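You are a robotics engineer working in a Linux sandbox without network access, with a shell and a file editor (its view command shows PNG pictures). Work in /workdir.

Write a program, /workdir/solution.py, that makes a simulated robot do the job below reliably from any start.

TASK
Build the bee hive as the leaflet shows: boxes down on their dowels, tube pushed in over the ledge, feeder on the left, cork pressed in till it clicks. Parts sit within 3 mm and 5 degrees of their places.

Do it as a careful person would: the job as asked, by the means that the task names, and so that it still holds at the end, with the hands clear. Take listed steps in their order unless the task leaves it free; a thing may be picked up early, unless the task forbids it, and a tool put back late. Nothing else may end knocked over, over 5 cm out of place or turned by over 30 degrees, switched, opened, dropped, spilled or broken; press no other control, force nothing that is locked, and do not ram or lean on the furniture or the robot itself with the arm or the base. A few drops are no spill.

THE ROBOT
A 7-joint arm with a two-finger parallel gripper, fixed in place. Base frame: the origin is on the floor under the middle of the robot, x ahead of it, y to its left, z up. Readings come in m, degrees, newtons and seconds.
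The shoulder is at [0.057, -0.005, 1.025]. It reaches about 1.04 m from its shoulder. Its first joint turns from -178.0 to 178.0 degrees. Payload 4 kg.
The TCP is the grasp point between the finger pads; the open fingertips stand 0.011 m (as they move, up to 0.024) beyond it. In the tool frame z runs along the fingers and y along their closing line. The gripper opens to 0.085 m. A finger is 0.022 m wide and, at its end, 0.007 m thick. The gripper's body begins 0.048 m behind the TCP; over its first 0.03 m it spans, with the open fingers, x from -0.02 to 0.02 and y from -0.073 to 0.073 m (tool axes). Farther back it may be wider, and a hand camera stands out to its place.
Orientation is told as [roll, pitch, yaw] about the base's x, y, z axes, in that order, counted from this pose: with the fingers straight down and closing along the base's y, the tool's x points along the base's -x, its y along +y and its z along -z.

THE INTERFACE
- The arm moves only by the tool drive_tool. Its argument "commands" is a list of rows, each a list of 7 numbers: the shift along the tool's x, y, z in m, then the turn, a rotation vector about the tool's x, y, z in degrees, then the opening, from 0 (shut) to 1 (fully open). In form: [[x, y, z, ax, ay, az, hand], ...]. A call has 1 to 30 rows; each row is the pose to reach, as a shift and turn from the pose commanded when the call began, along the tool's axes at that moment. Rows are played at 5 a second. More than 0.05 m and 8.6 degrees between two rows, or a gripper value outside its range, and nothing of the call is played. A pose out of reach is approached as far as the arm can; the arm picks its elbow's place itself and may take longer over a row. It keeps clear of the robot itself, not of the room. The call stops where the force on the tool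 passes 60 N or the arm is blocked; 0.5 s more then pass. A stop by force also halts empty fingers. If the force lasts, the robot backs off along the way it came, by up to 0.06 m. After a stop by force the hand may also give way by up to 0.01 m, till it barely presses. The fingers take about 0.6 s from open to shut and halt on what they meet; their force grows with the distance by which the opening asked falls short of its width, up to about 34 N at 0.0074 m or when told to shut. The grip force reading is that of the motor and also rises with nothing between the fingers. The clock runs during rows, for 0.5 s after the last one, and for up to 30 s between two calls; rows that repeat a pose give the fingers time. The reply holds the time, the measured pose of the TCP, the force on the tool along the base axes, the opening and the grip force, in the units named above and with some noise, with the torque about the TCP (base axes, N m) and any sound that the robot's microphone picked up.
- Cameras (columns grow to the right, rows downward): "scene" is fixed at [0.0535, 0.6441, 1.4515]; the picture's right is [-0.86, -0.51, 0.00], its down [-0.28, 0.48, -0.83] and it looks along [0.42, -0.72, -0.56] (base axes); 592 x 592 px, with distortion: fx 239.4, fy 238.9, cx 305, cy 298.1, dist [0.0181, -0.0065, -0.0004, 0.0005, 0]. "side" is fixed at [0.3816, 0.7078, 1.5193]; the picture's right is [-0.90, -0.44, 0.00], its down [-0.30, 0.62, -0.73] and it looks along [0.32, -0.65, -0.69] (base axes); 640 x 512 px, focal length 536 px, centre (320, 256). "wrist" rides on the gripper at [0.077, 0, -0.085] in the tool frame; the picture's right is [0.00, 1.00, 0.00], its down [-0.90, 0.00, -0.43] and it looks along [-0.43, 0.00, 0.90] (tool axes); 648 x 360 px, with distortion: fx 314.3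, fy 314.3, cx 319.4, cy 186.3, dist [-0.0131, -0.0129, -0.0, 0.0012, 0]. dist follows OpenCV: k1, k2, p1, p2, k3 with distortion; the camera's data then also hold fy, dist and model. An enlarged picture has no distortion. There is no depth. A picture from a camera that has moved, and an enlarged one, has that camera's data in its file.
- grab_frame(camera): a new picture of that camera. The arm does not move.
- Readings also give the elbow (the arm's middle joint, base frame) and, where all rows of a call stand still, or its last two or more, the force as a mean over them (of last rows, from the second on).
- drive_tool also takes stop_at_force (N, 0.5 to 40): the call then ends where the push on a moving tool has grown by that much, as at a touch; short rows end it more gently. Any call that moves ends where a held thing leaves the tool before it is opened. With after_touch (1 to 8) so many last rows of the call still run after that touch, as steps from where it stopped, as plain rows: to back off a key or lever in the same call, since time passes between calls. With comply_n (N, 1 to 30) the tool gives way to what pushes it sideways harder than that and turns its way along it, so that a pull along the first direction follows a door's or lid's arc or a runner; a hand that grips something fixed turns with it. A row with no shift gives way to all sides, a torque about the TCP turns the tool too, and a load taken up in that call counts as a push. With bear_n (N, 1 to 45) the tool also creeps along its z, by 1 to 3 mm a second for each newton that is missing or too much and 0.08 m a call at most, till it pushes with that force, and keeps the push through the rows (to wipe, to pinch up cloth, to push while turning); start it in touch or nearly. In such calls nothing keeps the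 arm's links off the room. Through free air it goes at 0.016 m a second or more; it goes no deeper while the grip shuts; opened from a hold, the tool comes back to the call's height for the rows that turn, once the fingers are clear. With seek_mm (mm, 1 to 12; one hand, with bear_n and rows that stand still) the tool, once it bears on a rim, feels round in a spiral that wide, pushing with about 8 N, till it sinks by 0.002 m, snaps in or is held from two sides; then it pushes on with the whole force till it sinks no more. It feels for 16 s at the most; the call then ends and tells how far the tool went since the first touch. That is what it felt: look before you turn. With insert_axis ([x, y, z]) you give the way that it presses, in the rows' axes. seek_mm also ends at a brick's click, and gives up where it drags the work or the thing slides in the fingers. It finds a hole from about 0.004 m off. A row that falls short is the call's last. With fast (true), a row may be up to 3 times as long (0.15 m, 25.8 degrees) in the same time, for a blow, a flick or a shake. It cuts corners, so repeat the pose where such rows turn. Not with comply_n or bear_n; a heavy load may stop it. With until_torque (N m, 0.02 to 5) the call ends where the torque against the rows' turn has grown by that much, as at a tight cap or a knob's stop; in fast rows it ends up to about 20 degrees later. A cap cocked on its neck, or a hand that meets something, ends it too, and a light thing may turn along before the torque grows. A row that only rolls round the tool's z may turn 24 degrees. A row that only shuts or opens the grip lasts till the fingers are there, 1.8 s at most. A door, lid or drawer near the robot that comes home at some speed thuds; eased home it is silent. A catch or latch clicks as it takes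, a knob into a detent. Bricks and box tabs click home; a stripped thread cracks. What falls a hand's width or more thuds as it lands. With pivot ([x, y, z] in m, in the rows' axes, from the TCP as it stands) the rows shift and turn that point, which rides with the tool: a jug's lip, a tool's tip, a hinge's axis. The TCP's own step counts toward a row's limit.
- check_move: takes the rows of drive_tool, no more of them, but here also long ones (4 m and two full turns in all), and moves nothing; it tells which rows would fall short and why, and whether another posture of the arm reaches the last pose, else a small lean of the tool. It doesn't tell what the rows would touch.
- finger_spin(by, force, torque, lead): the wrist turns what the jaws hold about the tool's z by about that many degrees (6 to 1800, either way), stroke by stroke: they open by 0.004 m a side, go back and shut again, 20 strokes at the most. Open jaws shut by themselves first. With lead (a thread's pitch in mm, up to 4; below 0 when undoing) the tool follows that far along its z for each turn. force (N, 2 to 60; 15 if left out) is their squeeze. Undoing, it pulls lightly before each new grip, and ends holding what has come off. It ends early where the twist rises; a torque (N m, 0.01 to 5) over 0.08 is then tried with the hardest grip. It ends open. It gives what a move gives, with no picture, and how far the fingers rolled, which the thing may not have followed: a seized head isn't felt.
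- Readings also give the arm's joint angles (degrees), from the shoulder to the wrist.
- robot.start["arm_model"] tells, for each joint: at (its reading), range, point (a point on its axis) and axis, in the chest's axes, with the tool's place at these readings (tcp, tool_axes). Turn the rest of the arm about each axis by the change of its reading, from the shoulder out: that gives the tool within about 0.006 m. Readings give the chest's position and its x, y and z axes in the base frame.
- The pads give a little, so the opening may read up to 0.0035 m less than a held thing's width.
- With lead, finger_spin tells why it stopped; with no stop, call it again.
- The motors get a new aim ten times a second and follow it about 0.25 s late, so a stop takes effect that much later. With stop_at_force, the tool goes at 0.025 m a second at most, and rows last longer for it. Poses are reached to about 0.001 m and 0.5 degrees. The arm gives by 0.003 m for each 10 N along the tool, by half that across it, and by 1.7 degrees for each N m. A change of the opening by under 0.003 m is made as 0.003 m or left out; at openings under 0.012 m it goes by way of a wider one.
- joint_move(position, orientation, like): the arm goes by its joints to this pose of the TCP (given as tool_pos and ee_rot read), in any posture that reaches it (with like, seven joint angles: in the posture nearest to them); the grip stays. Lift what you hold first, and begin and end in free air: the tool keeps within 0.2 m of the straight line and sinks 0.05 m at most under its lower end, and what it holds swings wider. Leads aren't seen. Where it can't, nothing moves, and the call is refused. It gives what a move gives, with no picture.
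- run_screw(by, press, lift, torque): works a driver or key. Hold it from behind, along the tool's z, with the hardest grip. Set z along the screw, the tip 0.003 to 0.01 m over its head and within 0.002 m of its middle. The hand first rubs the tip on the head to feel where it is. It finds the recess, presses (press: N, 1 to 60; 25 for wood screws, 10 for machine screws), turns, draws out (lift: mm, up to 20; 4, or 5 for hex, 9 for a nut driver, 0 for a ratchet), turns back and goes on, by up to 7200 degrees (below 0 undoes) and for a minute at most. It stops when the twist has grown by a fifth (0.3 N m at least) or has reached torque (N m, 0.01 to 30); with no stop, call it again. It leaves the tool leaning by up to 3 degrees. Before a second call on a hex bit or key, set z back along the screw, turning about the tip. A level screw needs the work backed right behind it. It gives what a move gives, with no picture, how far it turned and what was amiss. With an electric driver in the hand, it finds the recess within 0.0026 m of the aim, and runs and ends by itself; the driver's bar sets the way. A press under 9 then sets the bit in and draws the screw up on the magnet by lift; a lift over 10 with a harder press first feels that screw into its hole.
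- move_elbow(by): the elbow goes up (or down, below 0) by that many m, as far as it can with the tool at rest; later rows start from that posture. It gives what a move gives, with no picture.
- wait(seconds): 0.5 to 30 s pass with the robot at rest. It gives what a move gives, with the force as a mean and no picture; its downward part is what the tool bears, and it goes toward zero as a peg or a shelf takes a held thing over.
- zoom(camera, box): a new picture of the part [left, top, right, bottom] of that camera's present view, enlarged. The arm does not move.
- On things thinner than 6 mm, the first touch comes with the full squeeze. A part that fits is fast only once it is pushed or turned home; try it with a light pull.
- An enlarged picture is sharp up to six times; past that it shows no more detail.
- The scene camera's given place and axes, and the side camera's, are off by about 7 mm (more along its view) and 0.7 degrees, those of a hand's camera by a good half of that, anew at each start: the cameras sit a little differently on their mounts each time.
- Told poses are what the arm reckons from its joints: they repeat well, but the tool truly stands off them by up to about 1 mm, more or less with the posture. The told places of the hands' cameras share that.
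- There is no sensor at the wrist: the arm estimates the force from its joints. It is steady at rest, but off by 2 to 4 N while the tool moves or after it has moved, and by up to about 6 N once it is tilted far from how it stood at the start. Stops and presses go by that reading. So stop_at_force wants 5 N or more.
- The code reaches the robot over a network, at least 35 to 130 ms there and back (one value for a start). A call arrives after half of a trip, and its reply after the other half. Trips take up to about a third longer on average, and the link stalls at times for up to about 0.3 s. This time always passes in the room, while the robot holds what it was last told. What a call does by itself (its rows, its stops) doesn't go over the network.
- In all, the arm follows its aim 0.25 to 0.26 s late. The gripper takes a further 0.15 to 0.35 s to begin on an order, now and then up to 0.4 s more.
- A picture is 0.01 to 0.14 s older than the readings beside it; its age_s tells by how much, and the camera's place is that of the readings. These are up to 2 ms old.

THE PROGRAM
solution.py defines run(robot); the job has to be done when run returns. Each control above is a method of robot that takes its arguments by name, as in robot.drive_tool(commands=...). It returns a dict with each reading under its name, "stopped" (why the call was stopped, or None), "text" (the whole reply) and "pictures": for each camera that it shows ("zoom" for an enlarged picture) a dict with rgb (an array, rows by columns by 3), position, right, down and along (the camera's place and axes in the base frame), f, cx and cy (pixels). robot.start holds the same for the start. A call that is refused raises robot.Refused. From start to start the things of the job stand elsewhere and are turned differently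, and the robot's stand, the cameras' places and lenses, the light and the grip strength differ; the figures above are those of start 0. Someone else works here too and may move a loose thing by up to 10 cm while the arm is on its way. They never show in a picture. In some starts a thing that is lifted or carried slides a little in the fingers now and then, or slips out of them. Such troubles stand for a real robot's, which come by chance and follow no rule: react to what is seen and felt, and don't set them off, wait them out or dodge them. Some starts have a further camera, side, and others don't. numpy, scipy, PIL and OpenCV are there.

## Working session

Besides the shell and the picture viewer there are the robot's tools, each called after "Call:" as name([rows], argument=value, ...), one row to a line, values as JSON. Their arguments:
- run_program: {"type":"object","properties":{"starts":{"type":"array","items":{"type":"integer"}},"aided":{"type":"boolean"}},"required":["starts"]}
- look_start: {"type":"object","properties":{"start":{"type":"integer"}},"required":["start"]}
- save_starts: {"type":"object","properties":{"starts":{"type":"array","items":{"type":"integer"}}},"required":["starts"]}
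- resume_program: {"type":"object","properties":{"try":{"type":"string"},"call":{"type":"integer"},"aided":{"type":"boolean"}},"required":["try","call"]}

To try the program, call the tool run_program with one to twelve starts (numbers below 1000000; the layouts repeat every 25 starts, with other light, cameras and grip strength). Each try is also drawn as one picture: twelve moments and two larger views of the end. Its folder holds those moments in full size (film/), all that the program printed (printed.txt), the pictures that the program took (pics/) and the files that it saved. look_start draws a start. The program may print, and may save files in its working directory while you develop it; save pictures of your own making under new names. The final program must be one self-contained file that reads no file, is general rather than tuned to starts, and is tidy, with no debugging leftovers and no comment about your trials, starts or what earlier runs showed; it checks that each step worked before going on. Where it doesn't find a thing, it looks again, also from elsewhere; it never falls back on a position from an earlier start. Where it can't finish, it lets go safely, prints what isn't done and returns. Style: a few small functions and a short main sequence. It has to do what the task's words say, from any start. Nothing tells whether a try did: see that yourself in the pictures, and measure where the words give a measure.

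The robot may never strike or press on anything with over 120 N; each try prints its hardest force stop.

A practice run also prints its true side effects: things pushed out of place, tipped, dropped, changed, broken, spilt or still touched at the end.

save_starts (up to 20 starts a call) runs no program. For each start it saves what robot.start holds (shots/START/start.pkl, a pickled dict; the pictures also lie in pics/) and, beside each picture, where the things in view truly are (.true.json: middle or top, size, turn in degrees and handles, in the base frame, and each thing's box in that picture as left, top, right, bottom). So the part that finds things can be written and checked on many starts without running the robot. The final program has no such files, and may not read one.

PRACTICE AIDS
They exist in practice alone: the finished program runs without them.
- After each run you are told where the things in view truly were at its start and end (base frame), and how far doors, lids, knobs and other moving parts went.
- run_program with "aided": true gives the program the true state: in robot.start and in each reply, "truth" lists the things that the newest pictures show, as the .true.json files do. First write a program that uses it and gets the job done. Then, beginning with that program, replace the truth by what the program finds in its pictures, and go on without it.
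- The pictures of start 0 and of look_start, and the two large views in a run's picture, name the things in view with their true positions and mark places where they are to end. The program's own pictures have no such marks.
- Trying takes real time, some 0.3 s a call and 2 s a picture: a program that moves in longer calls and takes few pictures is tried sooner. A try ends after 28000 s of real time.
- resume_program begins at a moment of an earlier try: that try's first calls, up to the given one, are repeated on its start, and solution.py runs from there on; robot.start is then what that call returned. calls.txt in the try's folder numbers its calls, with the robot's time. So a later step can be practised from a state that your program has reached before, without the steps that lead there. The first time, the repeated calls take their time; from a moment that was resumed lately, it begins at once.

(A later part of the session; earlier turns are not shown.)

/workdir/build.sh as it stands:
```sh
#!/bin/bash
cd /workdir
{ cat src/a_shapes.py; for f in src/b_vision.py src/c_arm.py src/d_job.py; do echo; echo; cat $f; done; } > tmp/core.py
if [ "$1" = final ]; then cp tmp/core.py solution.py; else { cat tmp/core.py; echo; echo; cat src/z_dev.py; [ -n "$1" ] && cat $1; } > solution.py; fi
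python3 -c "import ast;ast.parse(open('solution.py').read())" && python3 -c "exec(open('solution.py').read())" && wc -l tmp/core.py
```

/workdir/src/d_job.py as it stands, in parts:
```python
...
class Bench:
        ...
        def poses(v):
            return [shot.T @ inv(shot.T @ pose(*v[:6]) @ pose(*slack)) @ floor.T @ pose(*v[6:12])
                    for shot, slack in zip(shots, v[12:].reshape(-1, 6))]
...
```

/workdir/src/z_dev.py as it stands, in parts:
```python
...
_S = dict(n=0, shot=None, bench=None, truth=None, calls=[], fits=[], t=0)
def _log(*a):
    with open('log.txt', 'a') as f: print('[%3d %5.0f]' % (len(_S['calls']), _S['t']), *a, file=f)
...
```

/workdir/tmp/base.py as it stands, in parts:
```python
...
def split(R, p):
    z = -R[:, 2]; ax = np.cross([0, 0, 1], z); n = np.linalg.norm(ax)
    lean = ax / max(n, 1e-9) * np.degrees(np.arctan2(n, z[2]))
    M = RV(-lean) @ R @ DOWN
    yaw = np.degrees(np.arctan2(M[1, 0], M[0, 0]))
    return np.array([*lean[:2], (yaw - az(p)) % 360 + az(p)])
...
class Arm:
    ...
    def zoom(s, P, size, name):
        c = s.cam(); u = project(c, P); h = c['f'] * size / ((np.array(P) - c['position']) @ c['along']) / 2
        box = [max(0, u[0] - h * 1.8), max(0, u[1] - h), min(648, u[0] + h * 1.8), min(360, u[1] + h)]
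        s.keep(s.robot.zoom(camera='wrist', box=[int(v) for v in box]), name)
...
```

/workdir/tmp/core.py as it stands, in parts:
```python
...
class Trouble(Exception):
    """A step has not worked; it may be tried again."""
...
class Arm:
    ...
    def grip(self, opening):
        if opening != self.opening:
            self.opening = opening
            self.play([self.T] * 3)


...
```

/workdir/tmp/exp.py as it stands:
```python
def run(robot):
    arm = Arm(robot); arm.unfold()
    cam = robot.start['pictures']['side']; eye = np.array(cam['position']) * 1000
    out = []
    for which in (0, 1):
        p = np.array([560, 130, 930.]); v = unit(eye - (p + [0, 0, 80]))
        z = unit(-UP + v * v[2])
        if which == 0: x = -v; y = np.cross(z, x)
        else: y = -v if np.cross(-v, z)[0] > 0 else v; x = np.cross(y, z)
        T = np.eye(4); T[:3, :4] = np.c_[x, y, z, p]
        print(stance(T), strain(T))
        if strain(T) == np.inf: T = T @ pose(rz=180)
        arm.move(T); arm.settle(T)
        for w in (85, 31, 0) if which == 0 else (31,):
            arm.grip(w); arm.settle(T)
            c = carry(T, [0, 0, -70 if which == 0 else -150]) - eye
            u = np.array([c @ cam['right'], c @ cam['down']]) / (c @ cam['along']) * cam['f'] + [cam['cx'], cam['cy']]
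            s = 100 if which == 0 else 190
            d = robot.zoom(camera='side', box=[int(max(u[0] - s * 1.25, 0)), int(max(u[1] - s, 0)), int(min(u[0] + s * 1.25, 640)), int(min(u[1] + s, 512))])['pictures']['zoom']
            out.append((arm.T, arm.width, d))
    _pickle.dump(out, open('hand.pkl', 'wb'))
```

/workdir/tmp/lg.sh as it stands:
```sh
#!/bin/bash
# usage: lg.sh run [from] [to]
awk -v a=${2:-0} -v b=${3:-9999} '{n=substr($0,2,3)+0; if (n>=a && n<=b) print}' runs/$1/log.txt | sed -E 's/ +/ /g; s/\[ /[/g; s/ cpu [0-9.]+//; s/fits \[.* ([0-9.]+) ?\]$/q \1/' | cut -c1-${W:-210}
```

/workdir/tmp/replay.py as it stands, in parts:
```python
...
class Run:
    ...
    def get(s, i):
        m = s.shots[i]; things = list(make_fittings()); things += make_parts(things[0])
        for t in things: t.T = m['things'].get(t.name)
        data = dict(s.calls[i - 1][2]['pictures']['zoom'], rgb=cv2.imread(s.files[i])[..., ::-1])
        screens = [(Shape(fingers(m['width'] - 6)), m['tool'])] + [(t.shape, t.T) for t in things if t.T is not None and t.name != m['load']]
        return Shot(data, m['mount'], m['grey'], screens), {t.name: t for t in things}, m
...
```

View /workdir/tmp/a.png

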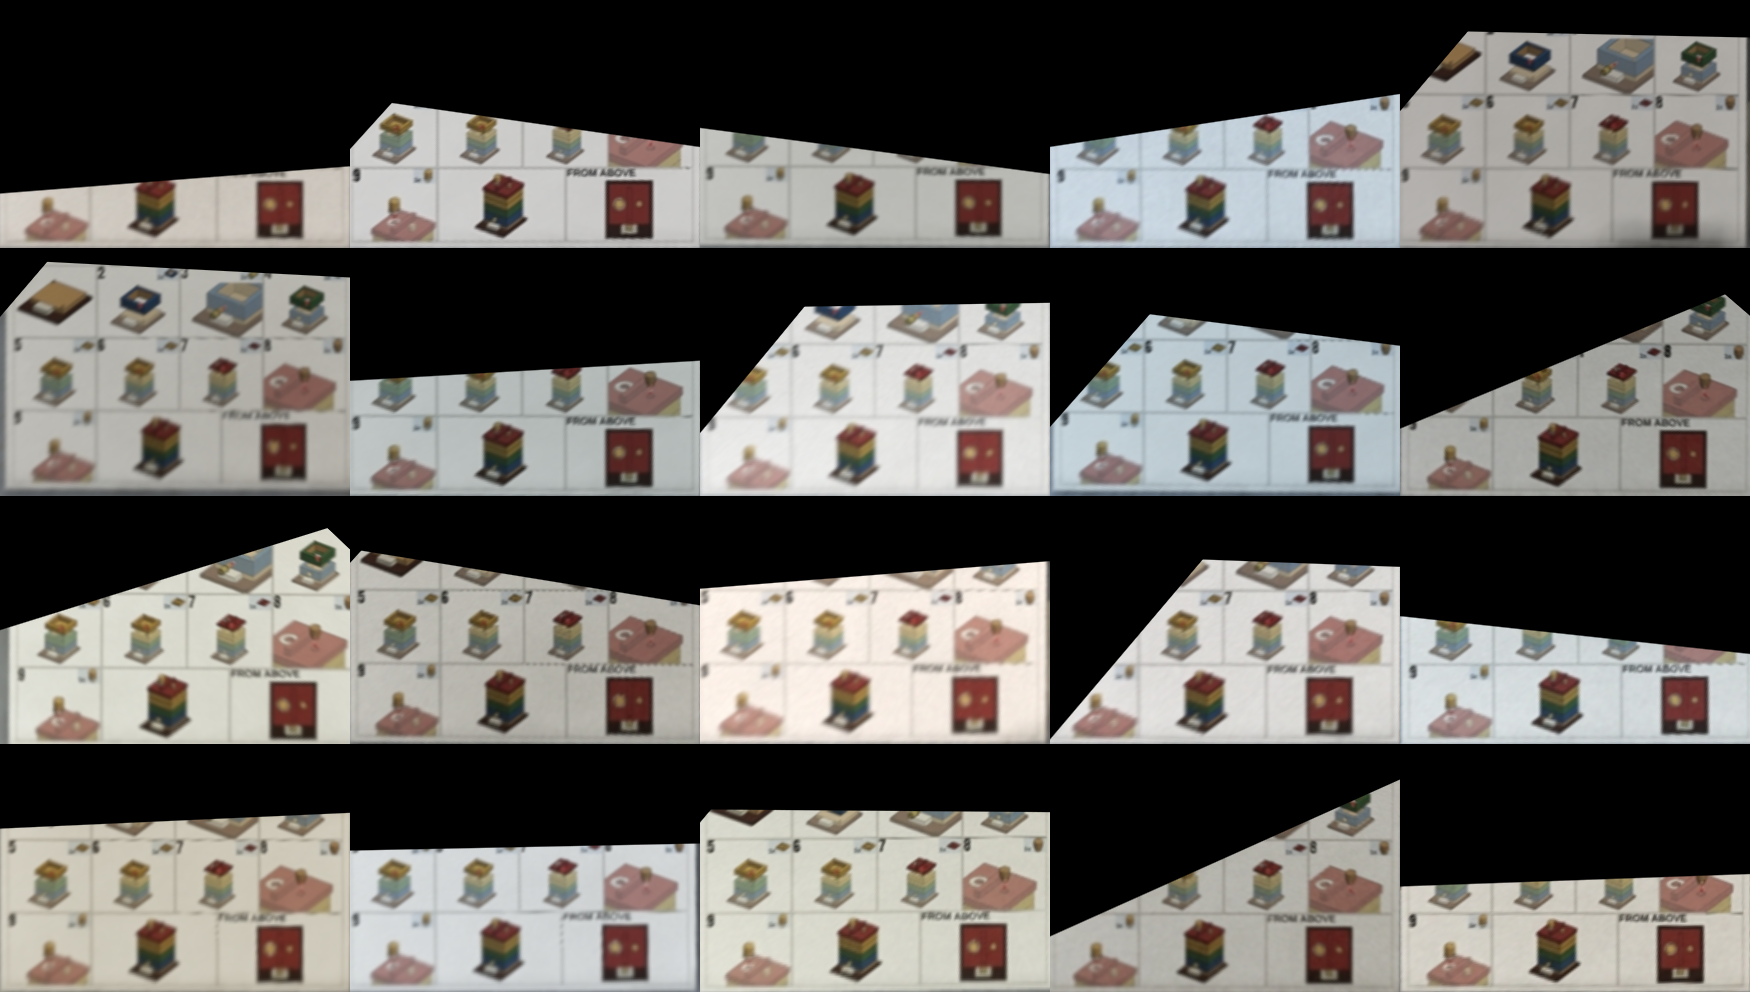

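Call:
run_program(starts=[25,26,28,29,30,31,32,34,37,38,42,45], aided=true)

```text
start 25: the program ran to its end; ended at 557 s after 287 calls; force stops 0; side effects: none; picture: runs/020_start25/film.png
truly, at the start (base frame, m): blue nest box middle [0.596, 0.2, 0.77], turned 6.0 degrees; green brood box middle [0.793, 0.2, 0.77], turned 106.0 degrees; yellow honey box middle [0.616, -0.23, 0.763], turned 23.0 degrees; yellow honey box middle [0.908, -0.071, 0.763], turned -13.0 degrees; red hive lid middle [0.601, -0.442, 0.759], turned -73.0 degrees; syrup feeder middle [0.754, 0.426, 0.77], turned -166.0 degrees; bamboo entrance tube middle [0.535, 0.337, 0.75], turned -60.0 degrees; cork middle [0.617, 0.361, 0.755], turned -57.0 degrees
truly, at the end (base frame, m): blue nest box middle [0.67, -0.01, 0.8], turned -90.0 degrees; green brood box middle [0.67, -0.01, 0.85], turned 90.0 degrees; yellow honey box middle [0.67, -0.011, 0.928], turned 90.0 degrees; yellow honey box middle [0.67, -0.01, 0.893], turned -90.0 degrees; red hive lid middle [0.67, -0.01, 0.959], turned -90.0 degrees; syrup feeder middle [0.67, 0.026, 0.974], turned 134.0 degrees; bamboo entrance tube middle [0.599, -0.009, 0.795], turned -90.0 degrees; cork middle [0.67, -0.046, 0.963], turned -147.0 degrees
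The hive is built.
built 8 calls 287 time 556.7 cpu 154

start 26: the program ran to its end; ended at 668 s after 320 calls; force stops 0; side effects: none; picture: runs/020_start26/film.png
truly, at the start (base frame, m): blue nest box middle [0.628, 0.206, 0.77], turned 92.0 degrees; green brood box middle [0.861, 0.221, 0.77], turned -136.0 degrees; yellow honey box middle [0.631, -0.13, 0.763], turned 2.0 degrees; yellow honey box middle [0.876, -0.119, 0.763], turned -12.0 degrees; red hive lid middle [0.649, -0.344, 0.759], turned 175.0 degrees; syrup feeder middle [0.607, 0.47, 0.77], turned 48.0 degrees; bamboo entrance tube middle [0.633, 0.396, 0.75], turned -71.0 degrees; cork middle [0.701, 0.343, 0.755], turned -133.0 degrees
truly, at the end (base frame, m): blue nest box middle [0.72, 0.04, 0.8], turned -90.0 degrees; green brood box middle [0.72, 0.04, 0.85], turned -90.0 degrees; yellow honey box middle [0.72, 0.04, 0.928], turned -90.0 degrees; yellow honey box middle [0.72, 0.04, 0.893], turned -90.0 degrees; red hive lid middle [0.72, 0.04, 0.959], turned -90.0 degrees; syrup feeder middle [0.72, 0.075, 0.974], turned 48.0 degrees; bamboo entrance tube middle [0.65, 0.039, 0.795], turned -89.0 degrees; cork middle [0.72, 0.004, 0.963], turned -112.0 degrees
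nest box: it has been moved
lid: the arm stopped short (stopped in row 7: the held thing left the tool; the commanded pose is now the measured one)
The hive is built.
built 8 calls 320 time 668.0 cpu 194

start 28: the program ran to its end; ended at 544 s after 285 calls; force stops 0; side effects: none; picture: runs/020_start28/film.png
truly, at the start (base frame, m): blue nest box middle [0.565, 0.238, 0.77], turned 111.0 degrees; green brood box middle [0.794, 0.245, 0.77], turned 18.0 degrees; yellow honey box middle [0.573, -0.14, 0.763], turned -1.0 degrees; yellow honey box middle [0.81, -0.135, 0.763], turned 26.0 degrees; red hive lid middle [0.644, -0.42, 0.759], turned -59.0 degrees; syrup feeder middle [0.637, 0.448, 0.77], turned 56.0 degrees; bamboo entrance tube middle [0.541, 0.391, 0.75], turned -70.0 degrees; cork middle [0.613, 0.367, 0.755], turned -81.0 degrees
truly, at the end (base frame, m): blue nest box middle [0.671, 0.04, 0.8], turned -90.0 degrees; green brood box middle [0.67, 0.039, 0.85], turned -90.0 degrees; yellow honey box middle [0.67, 0.039, 0.928], turned 90.0 degrees; yellow honey box middle [0.67, 0.039, 0.893], turned 90.0 degrees; red hive lid middle [0.67, 0.039, 0.959], turned -90.0 degrees; syrup feeder middle [0.67, 0.076, 0.974], turned 86.0 degrees; bamboo entrance tube middle [0.6, 0.039, 0.795], turned -89.0 degrees; cork middle [0.67, 0.003, 0.963], turned -51.0 degrees
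The hive is built.
built 8 calls 285 time 543.6 cpu 156

start 29: the program ran to its end; ended at 597 s after 311 calls; force stops 0; side effects: none; picture: runs/020_start29/film.png
truly, at the start (base frame, m): blue nest box middle [0.578, 0.266, 0.77], turned 5.0 degrees; green brood box middle [0.765, 0.275, 0.77], turned -81.0 degrees; yellow honey box middle [0.612, -0.104, 0.763], turned -83.0 degrees; yellow honey box middle [0.845, -0.144, 0.763], turned -9.0 degrees; red hive lid middle [0.642, -0.32, 0.759], turned -159.0 degrees; syrup feeder middle [0.729, 0.532, 0.77], turned -104.0 degrees; bamboo entrance tube middle [0.556, 0.456, 0.75], turned -117.0 degrees; cork middle [0.557, 0.396, 0.755], turned 39.0 degrees
truly, at the end (base frame, m): blue nest box middle [0.67, 0.09, 0.8], turned -90.0 degrees; green brood box middle [0.67, 0.09, 0.85], turned -90.0 degrees; yellow honey box middle [0.67, 0.09, 0.928], turned -90.0 degrees; yellow honey box middle [0.67, 0.09, 0.893], turned 90.0 degrees; red hive lid middle [0.67, 0.09, 0.959], turned -90.0 degrees; syrup feeder middle [0.67, 0.126, 0.974], turned -93.0 degrees; bamboo entrance tube middle [0.599, 0.089, 0.795], turned -88.0 degrees; cork middle [0.67, 0.054, 0.963], turned 67.0 degrees
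lid: the arm stopped short (stopped in row 5: the held thing left the tool; the commanded pose is now the measured one)
The hive is built.
built 8 calls 311 time 596.9 cpu 191

start 30: the program ran to its end; ended at 652 s after 341 calls; force stops 0; side effects: none; picture: runs/020_start30/film.png
truly, at the start (base frame, m): blue nest box middle [0.522, 0.248, 0.77], turned 104.0 degrees; green brood box middle [0.704, 0.255, 0.77], turned -81.0 degrees; yellow honey box middle [0.542, -0.154, 0.763], turned -73.0 degrees; yellow honey box middle [0.834, 0.01, 0.763], turned 75.0 degrees; red hive lid middle [0.587, -0.372, 0.759], turned 93.0 degrees; syrup feeder middle [0.67, 0.38, 0.776], turned -90.0 degrees; bamboo entrance tube middle [0.524, 0.374, 0.75], turned -122.0 degrees; cork middle [0.705, 0.454, 0.755], turned -63.0 degrees
truly, at the end (base frame, m): blue nest box middle [0.621, 0.04, 0.8], turned -90.0 degrees; green brood box middle [0.62, 0.04, 0.85], turned -90.0 degrees; yellow honey box middle [0.62, 0.04, 0.928], turned -90.0 degrees; yellow honey box middle [0.62, 0.04, 0.893], turned 90.0 degrees; red hive lid middle [0.62, 0.04, 0.959], turned -90.0 degrees; syrup feeder middle [0.62, 0.076, 0.974], turned -6.0 degrees; bamboo entrance tube middle [0.55, 0.04, 0.795], turned -89.0 degrees; cork middle [0.62, 0.004, 0.963], turned -40.0 degrees
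nest box: the arm stopped short (stopped in row 6: the held thing left the tool; the commanded pose is now the measured one)
feeder: the arm stopped short (stopped in row 3: the held thing left the tool; the commanded pose is now the measured one)
The hive is built.
built 8 calls 341 time 652.1 cpu 188

start 31: the program ran to its end; ended at 554 s after 288 calls; force stops 0; side effects: none; picture: runs/020_start31/film.png
truly, at the start (base frame, m): blue nest box middle [0.473, 0.23, 0.77], turned -77.0 degrees; green brood box middle [0.696, 0.232, 0.77], turned -87.0 degrees; yellow honey box middle [0.484, -0.163, 0.763], turned 102.0 degrees; yellow honey box middle [0.715, -0.125, 0.763], turned -16.0 degrees; red hive lid middle [0.633, -0.374, 0.759], turned 156.0 degrees; syrup feeder middle [0.504, 0.503, 0.77], turned -176.0 degrees; bamboo entrance tube middle [0.524, 0.424, 0.75], turned -97.0 degrees; cork middle [0.464, 0.39, 0.755], turned -101.0 degrees
truly, at the end (base frame, m): blue nest box middle [0.57, 0.04, 0.8], turned -90.0 degrees; green brood box middle [0.571, 0.04, 0.85], turned -90.0 degrees; yellow honey box middle [0.57, 0.04, 0.928], turned 90.0 degrees; yellow honey box middle [0.57, 0.04, 0.893], turned -90.0 degrees; red hive lid middle [0.57, 0.039, 0.959], turned -90.0 degrees; syrup feeder middle [0.57, 0.076, 0.974], turned -148.0 degrees; bamboo entrance tube middle [0.5, 0.039, 0.795], turned -87.0 degrees; cork middle [0.569, 0.003, 0.963], turned -74.0 degrees
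The hive is built.
built 8 calls 288 time 553.7 cpu 160

start 32: the program ran to its end; ended at 632 s after 316 calls; force stops 0; side effects: none; picture: runs/020_start32/film.png
truly, at the start (base frame, m): blue nest box middle [0.471, 0.306, 0.77], turned -114.0 degrees; green brood box middle [0.661, 0.273, 0.77], turned -97.0 degrees; yellow honey box middle [0.507, -0.138, 0.763], turned -81.0 degrees; yellow honey box middle [0.785, -0.029, 0.763], turned -106.0 degrees; red hive lid middle [0.502, -0.378, 0.759], turned 47.0 degrees; syrup feeder middle [0.629, 0.496, 0.77], turned 64.0 degrees; bamboo entrance tube middle [0.428, 0.462, 0.75], turned -102.0 degrees; cork middle [0.526, 0.436, 0.755], turned 163.0 degrees; feeder block middle [0.62, 0.43, 0.751], turned -90.0 degrees
truly, at the end (base frame, m): blue nest box middle [0.57, 0.09, 0.8], turned -90.0 degrees; green brood box middle [0.57, 0.091, 0.85], turned -90.0 degrees; yellow honey box middle [0.569, 0.09, 0.928], turned -90.0 degrees; yellow honey box middle [0.569, 0.09, 0.893], turned -90.0 degrees; red hive lid middle [0.569, 0.09, 0.959], turned -90.0 degrees; syrup feeder middle [0.57, 0.126, 0.974], turned 64.0 degrees; bamboo entrance tube middle [0.5, 0.091, 0.795], turned -90.0 degrees; cork middle [0.568, 0.054, 0.963], turned -173.0 degrees
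The hive is built.
built 8 calls 316 time 631.5 cpu 183

start 34: the program ran to its end; ended at 616 s after 314 calls; force stops 0; side effects: none; picture: runs/020_start34/film.png
truly, at the start (base frame, m): blue nest box middle [0.463, 0.307, 0.77], turned -1.0 degrees; green brood box middle [0.666, 0.26, 0.77], turned -104.0 degrees; yellow honey box middle [0.539, -0.175, 0.763], turned -92.0 degrees; yellow honey box middle [0.784, -0.032, 0.763], turned -129.0 degrees; red hive lid middle [0.572, -0.399, 0.759], turned 134.0 degrees; syrup feeder middle [0.705, 0.402, 0.757], turned -151.0 degrees; bamboo entrance tube middle [0.428, 0.455, 0.75], turned -80.0 degrees; cork middle [0.527, 0.462, 0.755], turned 111.0 degrees; feeder block middle [0.61, 0.451, 0.751], turned -55.0 degrees
truly, at the end (base frame, m): blue nest box middle [0.57, 0.09, 0.8], turned -90.0 degrees; green brood box middle [0.57, 0.09, 0.85], turned -90.0 degrees; yellow honey box middle [0.57, 0.09, 0.928], turned -90.0 degrees; yellow honey box middle [0.57, 0.09, 0.893], turned -90.0 degrees; red hive lid middle [0.571, 0.089, 0.959], turned -90.0 degrees; syrup feeder middle [0.57, 0.125, 0.974], turned 170.0 degrees; bamboo entrance tube middle [0.499, 0.09, 0.795], turned -89.0 degrees; cork middle [0.571, 0.053, 0.963], turned 123.0 degrees
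The hive is built.
built 8 calls 314 time 616.3 cpu 188

start 37: the program ran to its end; ended at 610 s after 317 calls; force stops 0; side effects: none; picture: runs/020_start37/film.png
truly, at the start (base frame, m): blue nest box middle [0.493, 0.332, 0.77], turned -102.0 degrees; green brood box middle [0.736, 0.271, 0.77], turned 139.0 degrees; yellow honey box middle [0.533, -0.115, 0.763], turned -95.0 degrees; yellow honey box middle [0.741, 0.051, 0.763], turned 157.0 degrees; red hive lid middle [0.668, -0.29, 0.759], turned 96.0 degrees; syrup feeder middle [0.701, 0.483, 0.77], turned 170.0 degrees; bamboo entrance tube middle [0.534, 0.527, 0.75], turned -69.0 degrees; cork middle [0.46, 0.449, 0.755], turned -111.0 degrees; feeder block middle [0.62, 0.48, 0.751], turned -90.0 degrees
truly, at the end (base frame, m): blue nest box middle [0.57, 0.14, 0.8], turned -90.0 degrees; green brood box middle [0.571, 0.14, 0.85], turned 90.0 degrees; yellow honey box middle [0.57, 0.14, 0.928], turned -90.0 degrees; yellow honey box middle [0.57, 0.14, 0.893], turned -90.0 degrees; red hive lid middle [0.57, 0.14, 0.959], turned -90.0 degrees; syrup feeder middle [0.569, 0.175, 0.974], turned -145.0 degrees; bamboo entrance tube middle [0.5, 0.139, 0.795], turned -89.0 degrees; cork middle [0.57, 0.104, 0.963], turned -97.0 degrees
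lid: the arm stopped short (stopped in row 7: the held thing left the tool; the commanded pose is now the measured one)
The hive is built.
built 8 calls 317 time 609.8 cpu 171

start 38: the program ran to its end; ended at 616 s after 318 calls; force stops 0; side effects: none; picture: runs/020_start38/film.png
truly, at the start (base frame, m): blue nest box middle [0.489, 0.13, 0.77], turned -87.0 degrees; green brood box middle [0.683, 0.122, 0.77], turned 79.0 degrees; yellow honey box middle [0.509, -0.268, 0.763], turned -28.0 degrees; yellow honey box middle [0.77, -0.19, 0.763], turned -83.0 degrees; red hive lid middle [0.625, -0.492, 0.759], turned -121.0 degrees; syrup feeder middle [0.559, 0.389, 0.77], turned 96.0 degrees; bamboo entrance tube middle [0.449, 0.291, 0.75], turned -72.0 degrees; cork middle [0.512, 0.299, 0.755], turned -155.0 degrees
truly, at the end (base frame, m): blue nest box middle [0.57, -0.06, 0.8], turned -90.0 degrees; green brood box middle [0.57, -0.06, 0.85], turned 90.0 degrees; yellow honey box middle [0.57, -0.06, 0.928], turned -90.0 degrees; yellow honey box middle [0.57, -0.06, 0.893], turned -90.0 degrees; red hive lid middle [0.57, -0.06, 0.959], turned -90.0 degrees; syrup feeder middle [0.571, -0.023, 0.974], turned -9.0 degrees; bamboo entrance tube middle [0.499, -0.06, 0.795], turned -88.0 degrees; cork middle [0.57, -0.096, 0.963], turned 116.0 degrees
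lid: the arm stopped short (stopped in row 7: the held thing left the tool; the commanded pose is now the measured one)
The hive is built.
built 8 calls 318 time 615.9 cpu 201

start 42: the program ran to its end; ended at 563 s after 291 calls; force stops 0; side effects: none; picture: runs/020_start42/film.png
truly, at the start (base frame, m): blue nest box middle [0.522, 0.146, 0.77], turned -80.0 degrees; green brood box middle [0.69, 0.149, 0.77], turned 179.0 degrees; yellow honey box middle [0.548, -0.245, 0.763], turned 170.0 degrees; yellow honey box middle [0.796, -0.217, 0.763], turned 123.0 degrees; red hive lid middle [0.632, -0.531, 0.759], turned 149.0 degrees; syrup feeder middle [0.6, 0.385, 0.77], turned -28.0 degrees; bamboo entrance tube middle [0.504, 0.314, 0.75], turned -64.0 degrees; cork middle [0.581, 0.287, 0.755], turned -147.0 degrees
truly, at the end (base frame, m): blue nest box middle [0.621, -0.06, 0.8], turned -90.0 degrees; green brood box middle [0.62, -0.059, 0.85], turned 90.0 degrees; yellow honey box middle [0.621, -0.059, 0.928], turned -90.0 degrees; yellow honey box middle [0.62, -0.059, 0.893], turned 90.0 degrees; red hive lid middle [0.621, -0.059, 0.959], turned -90.0 degrees; syrup feeder middle [0.621, -0.024, 0.974], turned -133.0 degrees; bamboo entrance tube middle [0.55, -0.06, 0.795], turned -86.0 degrees; cork middle [0.621, -0.095, 0.963], turned 128.0 degrees
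The hive is built.
built 8 calls 291 time 563.3 cpu 178

start 45: the program ran to its end; ended at 584 s after 285 calls; force stops 0; side effects: none; picture: runs/020_start45/film.png
truly, at the start (base frame, m): blue nest box middle [0.602, 0.293, 0.77], turned -89.0 degrees; green brood box middle [0.791, 0.291, 0.77], turned 168.0 degrees; yellow honey box middle [0.584, -0.122, 0.763], turned -101.0 degrees; yellow honey box middle [0.913, -0.057, 0.763], turned 66.0 degrees; red hive lid middle [0.607, -0.342, 0.759], turned -84.0 degrees; syrup feeder middle [0.629, 0.461, 0.757], turned 89.0 degrees; bamboo entrance tube middle [0.532, 0.458, 0.75], turned -109.0 degrees; cork middle [0.589, 0.405, 0.755], turned -14.0 degrees
truly, at the end (base frame, m): blue nest box middle [0.671, 0.09, 0.8], turned -90.0 degrees; green brood box middle [0.67, 0.089, 0.85], turned 90.0 degrees; yellow honey box middle [0.669, 0.09, 0.928], turned -90.0 degrees; yellow honey box middle [0.67, 0.09, 0.893], turned 90.0 degrees; red hive lid middle [0.669, 0.09, 0.959], turned -90.0 degrees; syrup feeder middle [0.67, 0.125, 0.974], turned -156.0 degrees; bamboo entrance tube middle [0.6, 0.089, 0.795], turned -87.0 degrees; cork middle [0.669, 0.054, 0.963], turned 15.0 degrees
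The hive is built.
built 8 calls 285 time 583.5 cpu 170
```

```bash
cd /workdir; for s in 26 29 37 38 30; do W=200 tmp/lg.sh 020_start$s 0 999 | grep -v -e recognise -e check_neigh | grep -B2 -A2 "held thing left" | grep -v TROUBLE | cut -c1-170; echo; done; grep -h "check_hold change" runs/02*/log.txt runs/019*/log.txt | grep " w 1[56]" | awk '{gsub(/[\[\]]/," "); print int($7+0.5)}' | sort -n | uniq -c | tr '\n' ';'
```

```text
[201 417] plan lid final True grasp 0 w16 pick 0.7 [650. -343. 789. -8. 1. 86.] place 0.6 [719. 40. 989. 0. -8. 180.] fits []
[210 444] pick width 15.9 fits [0.85]
[212 449] drive_tool {} pos [0.6753, -0.1989, 1.0192] F [0.6, -2.0, -0.4] M [0.08, 0.18, 0.04] w 0.0 STOP heard: thud | stopped in row 7: the held thing left the tool; th
[224 480] locate lid at [677.36 -199.39 740.99 -0.03 0.01 -59.48] off goal [-44.71 -238.89 -200.31 -0.03 0.01 -59.78] err [1.36 -0.39 0.99] yawerr 0.5 tilt 0 q 0.96
[225 480] plan lid final True grasp 0 w16 pick 0.6 [677. -198. 789. -7. -4. 121.] place 0.6 [719. 40. 989. 0. -8. 180.] fits []

[189 361] plan lid final True grasp 0 w16 pick 0.0 [642. -320. 786. -0. 0. 111.] place 0.0 [670. 90. 987. 0. 0. 180.] fits []
[198 388] pick width 16.1 fits [0.8]
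[200 392] drive_tool {} pos [0.6524, -0.1459, 0.9383] F [1.3, 0.6, -0.6] M [-0.15, 0.22, 0.05] w 0.0 STOP heard: thud | stopped in row 5: the held thing left the tool; th
[212 420] locate lid at [652.92 -145.66 739.86 0.02 0.03 -39.9 ] off goal [-16.88 -235.21 -200.84 0.02 0.03 -39.89] err [-0.07 -0.67 -0.14] yawerr 0.1 tilt 0 q 0.88
[213 420] plan lid final True grasp 0 w16 pick 0.0 [653. -146. 786. 0. 0. 140.] place 0.0 [670. 90. 987. 0. 0. 180.] fits []

[188 358] plan lid final True grasp 0 w16 pick 3.4 [669. -290. 787. -0. 0. 6.] place 0.0 [570. 140. 987. -0. 0. 180.] fits []
[197 388] pick width 16.1 fits [0.94]
[198 390] drive_tool {} pos [0.6389, -0.1827, 0.8184] F [0.8, -2.8, -1.5] M [0.18, 0.03, 0.05] w 0.0 STOP stopped in row 7: the held thing left the tool; the commanded po
[207 408] locate lid at [649.43 -216.74 740.69 -0.05 0. -143.33] off goal [79.13 -357.16 -200.36 -0.05 0. -143.36] err [0.44 0.26 0.69] yawerr -0.3 tilt 0 q 0.94
[208 408] plan lid final True grasp 0 w16 pick 1.6 [649. -217. 787. -0. 0. 37.] place 0.0 [570. 140. 987. -0. 0. 180.] fits []

[204 399] plan lid final True grasp 0 w16 pick 2.5 [622. -492. 788. -4. -7. 149.] place 0.6 [568. -61. 989. 0. -8. 180.] fits []
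[213 425] pick width 15.8 fits [0.83]
[214 428] drive_tool {} pos [0.5959, -0.2824, 0.8183] F [0.3, -1.1, 1.2] M [0.2, 0.0, 0.01] w 0.0 STOP stopped in row 7: the held thing left the tool; the commanded pose 
[223 446] locate lid at [597.99 -291.12 740.55 -0.01 0.05 -15.59] off goal [27.47 -230.39 -200.57 -0.01 0.05 -15.91] err [-1. -1.12 0.55] yawerr 0.4 tilt 0 q 0.9
[224 446] plan lid final True grasp 0 w16 pick 0.0 [598. -291. 787. -0. 0. 164.] place 0.0 [569. -61. 988. -0. 0. 180.] fits []

[54 109] plan nest box final True grasp 0 w20 pick 0.2 [463. 235. 789. -0. -0. 284.] place 0.5 [680. 41. 819. 0. -0. 90.] fits []
[63 134] pick width 20.1 fits [0.97]
[65 136] drive_tool {} pos [0.4857, 0.2367, 0.8592] F [-1.3, -1.2, 0.3] M [0.05, -0.43, 0.01] w 0.0 STOP stopped in row 6: the held thing left the tool; the commanded pos
[80 159] locate nest box at [536.39 222.86 740.62 -0.05 0.04 167.73] off goal [-84.39 181.46 -29.7 -0.05 0.04 167.9 ] err [0.38 0.88 1.12] yawerr -0.3 tilt 0 q 0.98
[81 159] plan nest box final True grasp 0 w20 pick 0.0 [478. 236. 789. -0. -0. 258.] place 0.5 [680. 41. 819. 0. -0. 90.] fits []
--
[294 566] plan feeder final True grasp 0 w34 pick 4.2 [668. 381. 798. -0. -1. 210.] place 0.1 [621. 77. 993. -0. 0. 255.] fits []
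[304 586] pick width 33.7 fits [0.67]
[306 590] drive_tool {} pos [0.646, 0.2294, 0.9071] F [-0.5, 0.3, -0.7] M [-0.1, -0.36, 0.09] w 0.0 STOP stopped in row 3: the held thing left the tool; the commanded pos
[315 605] locate feeder at [644.62 226.13 740.55 -0.02 -0.03 -0.09] off goal [24.39 149.31 -202.94 0.02 -0.28 0.2 ] err [0.62 1.14 0.55] yawerr -24.1 tilt 0 q 0.98
[316 605] plan feeder final True grasp 0 w34 pick 0.0 [645. 226. 790. -0. -0. 195.] place 0.1 [621. 77. 993. -0. 0. 255.] fits []

     56 0;      2 1;      1 3;      4 5;      1 9;
```

```bash
cd /workdir; cat > tmp/sab.py <<'E'

# ---- practice only: let go of parts near the hive, to exercise the recovery
_rng = np.random.default_rng()
_play = Arm.play
_SAB = {}
def _play2(self, poses, **o):
    b = _S['bench']
    if b is not None and b.load is not None and not o:
        p = b.load
        if p.name not in _SAB: _SAB[p.name] = _rng.uniform(0, 300 if not p.small else 200) if _rng.random() < PROB.get(p.name, 0) else -1
        for i, T in enumerate(poses):
            d = (T @ inv(b.grasp) - p.goal)[:3, 3]
            if norm(d[:2]) + max(0, 20 - d[2]) < _SAB[p.name]:
                _SAB[p.name] = -1
                _play(self, poses[:i + 1])
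                self.grip(min(b.girth + 8, 85)); self.grip(0)
                r = self.robot.zoom(camera='scene', box=[0, 0, 592, 592])
                key = dict(nest='blue', brood='green', lower='yellow', upper='yellow', lid='red', entrance='bamboo', cork='cork', feeder='syrup')[p.name.split()[0]]
                F = b.floor.T[:3, 3]
                _log('DROP', p.name, 'at', d.round(), '->', [((np.array(t['centre']) * 1000 - F).round(), t['tilt']) for t in r.get('truth') or [] if t['name'].startswith(key)])
                raise Trouble('dropped on purpose')
    return _play(self, poses, **o)
Arm.play = _play2
E
cp tmp/sab.py tmp/exp.py; echo "PROB = {'nest box': .5, 'entrance tube': .5, 'brood box': .4, 'lower honey box': .3, 'upper honey box': .3, 'lid': .5, 'cork': .8, 'feeder': .8}" >> tmp/exp.py; ./build.sh tmp/exp.py; sed -i 's/if c\[0\] == .zoom.\], sorted/if c[0] == "zoom"], sorted/' tmp/replay.py
```

```text
1047 tmp/core.py
```

Call:
run_program(starts=[50,52,53,55,56,58,60,61,64,66], aided=true)

```text
start 50: the program ran to its end; ended at 692 s after 351 calls; force stops 0; side effects: none; picture: runs/021_start50/film.png
truly, at the start (base frame, m): blue nest box middle [0.596, 0.2, 0.77], turned 6.0 degrees; green brood box middle [0.793, 0.2, 0.77], turned 106.0 degrees; yellow honey box middle [0.616, -0.23, 0.763], turned 23.0 degrees; yellow honey box middle [0.908, -0.071, 0.763], turned -13.0 degrees; red hive lid middle [0.601, -0.442, 0.759], turned -73.0 degrees; syrup feeder middle [0.754, 0.426, 0.77], turned -166.0 degrees; bamboo entrance tube middle [0.535, 0.337, 0.75], turned -60.0 degrees; cork middle [0.617, 0.362, 0.755], turned -57.0 degrees; feeder block middle [0.72, 0.33, 0.751], turned -90.0 degrees
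truly, at the end (base frame, m): blue nest box middle [0.671, -0.01, 0.8], turned -90.0 degrees; green brood box middle [0.671, -0.01, 0.85], turned -90.0 degrees; yellow honey box middle [0.67, -0.01, 0.928], turned 90.0 degrees; yellow honey box middle [0.671, -0.01, 0.893], turned -90.0 degrees; red hive lid middle [0.671, -0.009, 0.959], turned -90.0 degrees; syrup feeder middle [0.67, 0.027, 0.974], turned -134.0 degrees; bamboo entrance tube middle [0.6, -0.01, 0.795], turned -89.0 degrees; cork middle [0.671, -0.045, 0.963], turned 167.0 degrees
brood box: dropped on purpose
cork: dropped on purpose
feeder: dropped on purpose
The hive is built.
built 8 calls 351 time 692.3 cpu 194

start 52: the program ran to its end; ended at 853 s after 429 calls; force stops 0; side effects: none; picture: runs/021_start52/film.png
truly, at the start (base frame, m): blue nest box middle [0.522, 0.223, 0.77], turned -92.0 degrees; green brood box middle [0.709, 0.208, 0.77], turned -86.0 degrees; yellow honey box middle [0.534, -0.199, 0.763], turned -83.0 degrees; yellow honey box middle [0.804, -0.17, 0.763], turned -140.0 degrees; red hive lid middle [0.604, -0.384, 0.759], turned -178.0 degrees; syrup feeder middle [0.784, 0.342, 0.77], turned 57.0 degrees; bamboo entrance tube middle [0.564, 0.343, 0.75], turned -105.0 degrees; cork middle [0.646, 0.445, 0.755], turned -118.0 degrees; feeder block middle [0.67, 0.33, 0.751], turned -90.0 degrees
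truly, at the end (base frame, m): blue nest box middle [0.62, -0.01, 0.8], turned -90.0 degrees; green brood box middle [0.62, -0.01, 0.85], turned -90.0 degrees; yellow honey box middle [0.62, -0.009, 0.928], turned -90.0 degrees; yellow honey box middle [0.62, -0.009, 0.893], turned -90.0 degrees; red hive lid middle [0.62, -0.009, 0.959], turned -90.0 degrees; syrup feeder middle [0.62, 0.027, 0.974], turned 109.0 degrees; bamboo entrance tube middle [0.549, -0.01, 0.795], turned -89.0 degrees; cork middle [0.62, -0.045, 0.963], turned 40.0 degrees
nest box: dropped on purpose
entrance tube: dropped on purpose
lid: dropped on purpose
cork: dropped on purpose
feeder: dropped on purpose
The hive is built.
built 8 calls 429 time 853.4 cpu 287

start 53: the program ran to its end; ended at 1057 s after 490 calls; force stops 0; side effects: none; picture: runs/021_start53/film.png
truly, at the start (base frame, m): blue nest box middle [0.565, 0.238, 0.77], turned 111.0 degrees; green brood box middle [0.794, 0.245, 0.77], turned 18.0 degrees; yellow honey box middle [0.573, -0.14, 0.763], turned -1.0 degrees; yellow honey box middle [0.81, -0.135, 0.763], turned 26.0 degrees; red hive lid middle [0.644, -0.42, 0.759], turned -59.0 degrees; syrup feeder middle [0.637, 0.448, 0.77], turned 56.0 degrees; bamboo entrance tube middle [0.541, 0.391, 0.75], turned -70.0 degrees; cork middle [0.613, 0.367, 0.755], turned -81.0 degrees
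truly, at the end (base frame, m): blue nest box middle [0.67, 0.04, 0.8], turned -90.0 degrees; green brood box middle [0.794, 0.245, 0.77], turned 18.0 degrees; yellow honey box middle [0.573, -0.14, 0.763], turned -1.0 degrees; yellow honey box middle [0.81, -0.135, 0.763], turned 26.0 degrees; red hive lid middle [0.644, -0.42, 0.759], turned -59.0 degrees; syrup feeder middle [0.637, 0.448, 0.77], turned 56.0 degrees; bamboo entrance tube middle [0.124, -0.194, 0.056], turned -69.0 degrees; cork middle [0.613, 0.367, 0.755], turned -81.0 degrees
nest box: dropped on purpose
entrance tube: dropped on purpose
entrance tube: it is not where it was
entrance tube: it is not where it was
entrance tube: it is not where it was
entrance tube: it is not where it was
entrance tube: it has been moved
entrance tube: it is not where it was
entrance tube: it is not where it was
Not done: entrance tube, brood box, lower honey box, upper honey box, lid, cork, feeder, the cork's click
built 1 calls 490 time 1056.6 cpu 632

start 55: the program ran to its end; ended at 1091 s after 548 calls; force stops 0; side effects: none; picture: runs/021_start55/film.png
truly, at the start (base frame, m): blue nest box middle [0.522, 0.248, 0.77], turned 104.0 degrees; green brood box middle [0.704, 0.255, 0.77], turned -81.0 degrees; yellow honey box middle [0.542, -0.155, 0.763], turned -73.0 degrees; yellow honey box middle [0.834, 0.01, 0.763], turned 75.0 degrees; red hive lid middle [0.587, -0.372, 0.759], turned 93.0 degrees; syrup feeder middle [0.67, 0.38, 0.776], turned -90.0 degrees; bamboo entrance tube middle [0.524, 0.374, 0.75], turned -122.0 degrees; cork middle [0.705, 0.454, 0.755], turned -63.0 degrees
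truly, at the end (base frame, m): blue nest box middle [0.62, 0.039, 0.8], turned -90.0 degrees; green brood box middle [0.619, 0.039, 0.85], turned -90.0 degrees; yellow honey box middle [0.62, 0.04, 0.928], turned -90.0 degrees; yellow honey box middle [0.62, 0.039, 0.893], turned 90.0 degrees; red hive lid middle [0.62, 0.039, 0.959], turned -90.0 degrees; syrup feeder middle [0.62, 0.075, 0.974], turned 23.0 degrees; bamboo entrance tube middle [0.549, 0.04, 0.795], turned -89.0 degrees; cork middle [0.62, 0.003, 0.963], turned -73.0 degrees
nest box: dropped on purpose
entrance tube: dropped on purpose
lower honey box: dropped on purpose
lid: dropped on purpose
cork: dropped on purpose
feeder: dropped on purpose
The hive is built.
built 8 calls 548 time 1091.2 cpu 417

start 56: the program ran to its end; ended at 1193 s after 535 calls; force stops 0; side effects: none; picture: runs/021_start56/film.png
truly, at the start (base frame, m): blue nest box middle [0.473, 0.229, 0.77], turned -77.0 degrees; green brood box middle [0.697, 0.232, 0.77], turned -87.0 degrees; yellow honey box middle [0.484, -0.163, 0.763], turned 102.0 degrees; yellow honey box middle [0.715, -0.125, 0.763], turned -16.0 degrees; red hive lid middle [0.633, -0.374, 0.759], turned 156.0 degrees; syrup feeder middle [0.504, 0.503, 0.77], turned -176.0 degrees; bamboo entrance tube middle [0.524, 0.423, 0.75], turned -97.0 degrees; cork middle [0.464, 0.39, 0.755], turned -101.0 degrees; feeder block middle [0.62, 0.38, 0.751], turned -90.0 degrees
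truly, at the end (base frame, m): blue nest box middle [0.57, 0.04, 0.8], turned -90.0 degrees; green brood box middle [0.57, 0.039, 0.85], turned -90.0 degrees; yellow honey box middle [0.569, 0.039, 0.928], turned 90.0 degrees; yellow honey box middle [0.57, 0.039, 0.893], turned 90.0 degrees; red hive lid middle [0.57, 0.039, 0.959], turned -90.0 degrees; syrup feeder middle [0.591, 0.203, 0.757], turned -105.0 degrees; bamboo entrance tube middle [0.5, 0.039, 0.795], turned -87.0 degrees; cork middle [0.57, 0.003, 0.963], turned 13.0 degrees
nest box: dropped on purpose
brood box: it has been moved
brood box: it is not where it was
lower honey box: dropped on purpose
upper honey box: dropped on purpose
cork: dropped on purpose
feeder: dropped on purpose
feeder: it is not where it was
feeder: it is not where it was
feeder: it is not where it was
feeder: it is not where it was
feeder: it is not where it was
feeder: there is no free way
feeder: there is no free way
Not done: feeder
built 7 calls 535 time 1192.7 cpu 539

start 58: the program ran to its end; ended at 885 s after 429 calls; force stops 0; side effects: none; picture: runs/021_start58/film.png
truly, at the start (base frame, m): blue nest box middle [0.515, 0.322, 0.77], turned -84.0 degrees; green brood box middle [0.774, 0.268, 0.77], turned 45.0 degrees; yellow honey box middle [0.57, -0.125, 0.763], turned 77.0 degrees; yellow honey box middle [0.851, 0.027, 0.763], turned 71.0 degrees; red hive lid middle [0.697, -0.329, 0.759], turned 48.0 degrees; syrup feeder middle [0.754, 0.484, 0.77], turned -60.0 degrees; bamboo entrance tube middle [0.524, 0.431, 0.75], turned -93.0 degrees; cork middle [0.476, 0.53, 0.755], turned 78.0 degrees
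truly, at the end (base frame, m): blue nest box middle [0.62, 0.09, 0.8], turned -90.0 degrees; green brood box middle [0.62, 0.09, 0.85], turned 90.0 degrees; yellow honey box middle [0.62, 0.09, 0.928], turned 90.0 degrees; yellow honey box middle [0.62, 0.09, 0.893], turned 90.0 degrees; red hive lid middle [0.62, 0.09, 0.959], turned -90.0 degrees; syrup feeder middle [0.62, 0.127, 0.974], turned -40.0 degrees; bamboo entrance tube middle [0.549, 0.091, 0.795], turned -89.0 degrees; cork middle [0.62, 0.054, 0.963], turned -21.0 degrees
nest box: dropped on purpose
brood box: dropped on purpose
cork: dropped on purpose
cork: the arm stopped short (stopped in row 2: the held thing left the tool; the commanded pose is now the measured one)
feeder: dropped on purpose
The hive is built.
built 8 calls 429 time 884.5 cpu 289

start 60: the program ran to its end; ended at 1736 s after 626 calls; force stops 0; side effects: none; picture: runs/021_start60/film.png
truly, at the start (base frame, m): blue nest box middle [0.529, 0.316, 0.77], turned 82.0 degrees; green brood box middle [0.706, 0.347, 0.77], turned -90.0 degrees; yellow honey box middle [0.561, -0.071, 0.763], turned -163.0 degrees; yellow honey box middle [0.769, 0.02, 0.763], turned 159.0 degrees; red hive lid middle [0.657, -0.361, 0.759], turned -38.0 degrees; syrup feeder middle [0.722, 0.56, 0.77], turned 12.0 degrees; bamboo entrance tube middle [0.48, 0.459, 0.75], turned -104.0 degrees; cork middle [0.61, 0.517, 0.755], turned -102.0 degrees
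truly, at the end (base frame, m): blue nest box middle [0.62, 0.14, 0.8], turned -90.0 degrees; green brood box middle [0.62, 0.14, 0.85], turned -90.0 degrees; yellow honey box middle [0.502, -0.153, 0.763], turned 94.0 degrees; yellow honey box middle [0.62, 0.141, 0.893], turned -90.0 degrees; red hive lid middle [0.657, -0.361, 0.759], turned -38.0 degrees; syrup feeder middle [0.722, 0.56, 0.77], turned 12.0 degrees; bamboo entrance tube middle [0.549, 0.139, 0.795], turned -89.0 degrees; cork middle [0.61, 0.517, 0.755], turned -102.0 degrees
nest box: dropped on purpose
brood box: dropped on purpose
upper honey box: dropped on purpose
upper honey box: not found: upper honey box
upper honey box: not found: upper honey box
upper honey box: not found: upper honey box
upper honey box: not found: upper honey box
upper honey box: not found: upper honey box
upper honey box: not found: upper honey box
upper honey box: not found: upper honey box
Not done: upper honey box, lid, cork, feeder, the cork's click
built 4 calls 626 time 1736.2 cpu 1116

start 61: the program ran to its end; ended at 1074 s after 528 calls; force stops 0; side effects: none; picture: runs/021_start61/film.png
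truly, at the start (base frame, m): blue nest box middle [0.53, 0.258, 0.77], turned -91.0 degrees; green brood box middle [0.788, 0.187, 0.77], turned -65.0 degrees; yellow honey box middle [0.539, -0.176, 0.763], turned -176.0 degrees; yellow honey box middle [0.86, -0.123, 0.763], turned 119.0 degrees; red hive lid middle [0.589, -0.397, 0.759], turned -94.0 degrees; syrup feeder middle [0.638, 0.324, 0.77], turned 104.0 degrees; bamboo entrance tube middle [0.535, 0.361, 0.75], turned -85.0 degrees; cork middle [0.634, 0.471, 0.755], turned 157.0 degrees; feeder block middle [0.67, 0.38, 0.751], turned -90.0 degrees
truly, at the end (base frame, m): blue nest box middle [0.62, 0.039, 0.8], turned -90.0 degrees; green brood box middle [0.62, 0.039, 0.85], turned 90.0 degrees; yellow honey box middle [0.619, 0.039, 0.928], turned -90.0 degrees; yellow honey box middle [0.62, 0.039, 0.893], turned -90.0 degrees; red hive lid middle [0.62, 0.039, 0.959], turned -90.0 degrees; syrup feeder middle [0.62, 0.075, 0.974], turned 18.0 degrees; bamboo entrance tube middle [0.55, 0.04, 0.795], turned -90.0 degrees; cork middle [0.62, 0.003, 0.963], turned 15.0 degrees
nest box: it has been moved
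nest box: its front can't be told
entrance tube: dropped on purpose
lower honey box: the arm stopped short (stopped in row 4: the held thing left the tool; the commanded pose is now the measured one)
lid: dropped on purpose
cork: the arm stopped short (stopped in row 5: the held thing left the tool; the commanded pose is now the measured one)
cork: dropped on purpose
feeder: dropped on purpose
The hive is built.
built 8 calls 528 time 1073.9 cpu 369

start 64: the program ran to its end; ended at 1535 s after 538 calls; force stops 0; side effects: none; picture: runs/021_start64/film.png
truly, at the start (base frame, m): blue nest box middle [0.471, 0.216, 0.77], turned -91.0 degrees; green brood box middle [0.746, 0.13, 0.77], turned -93.0 degrees; yellow honey box middle [0.464, -0.199, 0.763], turned -93.0 degrees; yellow honey box middle [0.694, -0.157, 0.763], turned 178.0 degrees; red hive lid middle [0.629, -0.443, 0.759], turned 98.0 degrees; syrup feeder middle [0.543, 0.357, 0.77], turned -3.0 degrees; bamboo entrance tube middle [0.482, 0.429, 0.75], turned -120.0 degrees; cork middle [0.611, 0.504, 0.755], turned 152.0 degrees
truly, at the end (base frame, m): blue nest box middle [0.57, 0.04, 0.8], turned -90.0 degrees; green brood box middle [0.569, 0.04, 0.85], turned -90.0 degrees; yellow honey box middle [0.464, -0.199, 0.763], turned -93.0 degrees; yellow honey box middle [0.561, -0.099, 0.81], turned 81.0 degrees; red hive lid middle [0.629, -0.443, 0.759], turned 98.0 degrees; syrup feeder middle [0.543, 0.357, 0.77], turned -3.0 degrees; bamboo entrance tube middle [0.499, 0.04, 0.795], turned -89.0 degrees; cork middle [0.611, 0.504, 0.755], turned 152.0 degrees
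nest box: dropped on purpose
lower honey box: dropped on purpose
lower honey box: not found: lower honey box
lower honey box: not found: lower honey box
lower honey box: not found: lower honey box
lower honey box: not found: lower honey box
lower honey box: not found: lower honey box
lower honey box: not found: lower honey box
lower honey box: not found: lower honey box
Not done: lower honey box, upper honey box, lid, cork, feeder, the cork's click
built 3 calls 538 time 1535.3 cpu 1002

start 66: the program ran to its end; ended at 784 s after 390 calls; force stops 0; side effects: none; picture: runs/021_start66/film.png
truly, at the start (base frame, m): blue nest box middle [0.481, 0.245, 0.77], turned 175.0 degrees; green brood box middle [0.73, 0.198, 0.77], turned -166.0 degrees; yellow honey box middle [0.502, -0.153, 0.763], turned -8.0 degrees; yellow honey box middle [0.702, -0.118, 0.763], turned 20.0 degrees; red hive lid middle [0.556, -0.371, 0.759], turned 138.0 degrees; syrup feeder middle [0.612, 0.462, 0.77], turned -132.0 degrees; bamboo entrance tube middle [0.439, 0.417, 0.75], turned -111.0 degrees; cork middle [0.542, 0.41, 0.755], turned -155.0 degrees; feeder block middle [0.62, 0.38, 0.751], turned -90.0 degrees
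truly, at the end (base frame, m): blue nest box middle [0.57, 0.04, 0.8], turned -90.0 degrees; green brood box middle [0.57, 0.039, 0.85], turned 90.0 degrees; yellow honey box middle [0.57, 0.04, 0.928], turned 90.0 degrees; yellow honey box middle [0.57, 0.04, 0.893], turned 90.0 degrees; red hive lid middle [0.57, 0.04, 0.959], turned -90.0 degrees; syrup feeder middle [0.571, 0.075, 0.974], turned 27.0 degrees; bamboo entrance tube middle [0.499, 0.039, 0.795], turned -88.0 degrees; cork middle [0.57, 0.004, 0.963], turned -149.0 degrees
lower honey box: dropped on purpose
cork: the arm stopped short (stopped in row 6: the held thing left the tool; the commanded pose is now the measured one)
cork: dropped on purpose
feeder: dropped on purpose
The hive is built.
built 8 calls 390 time 783.5 cpu 248
```

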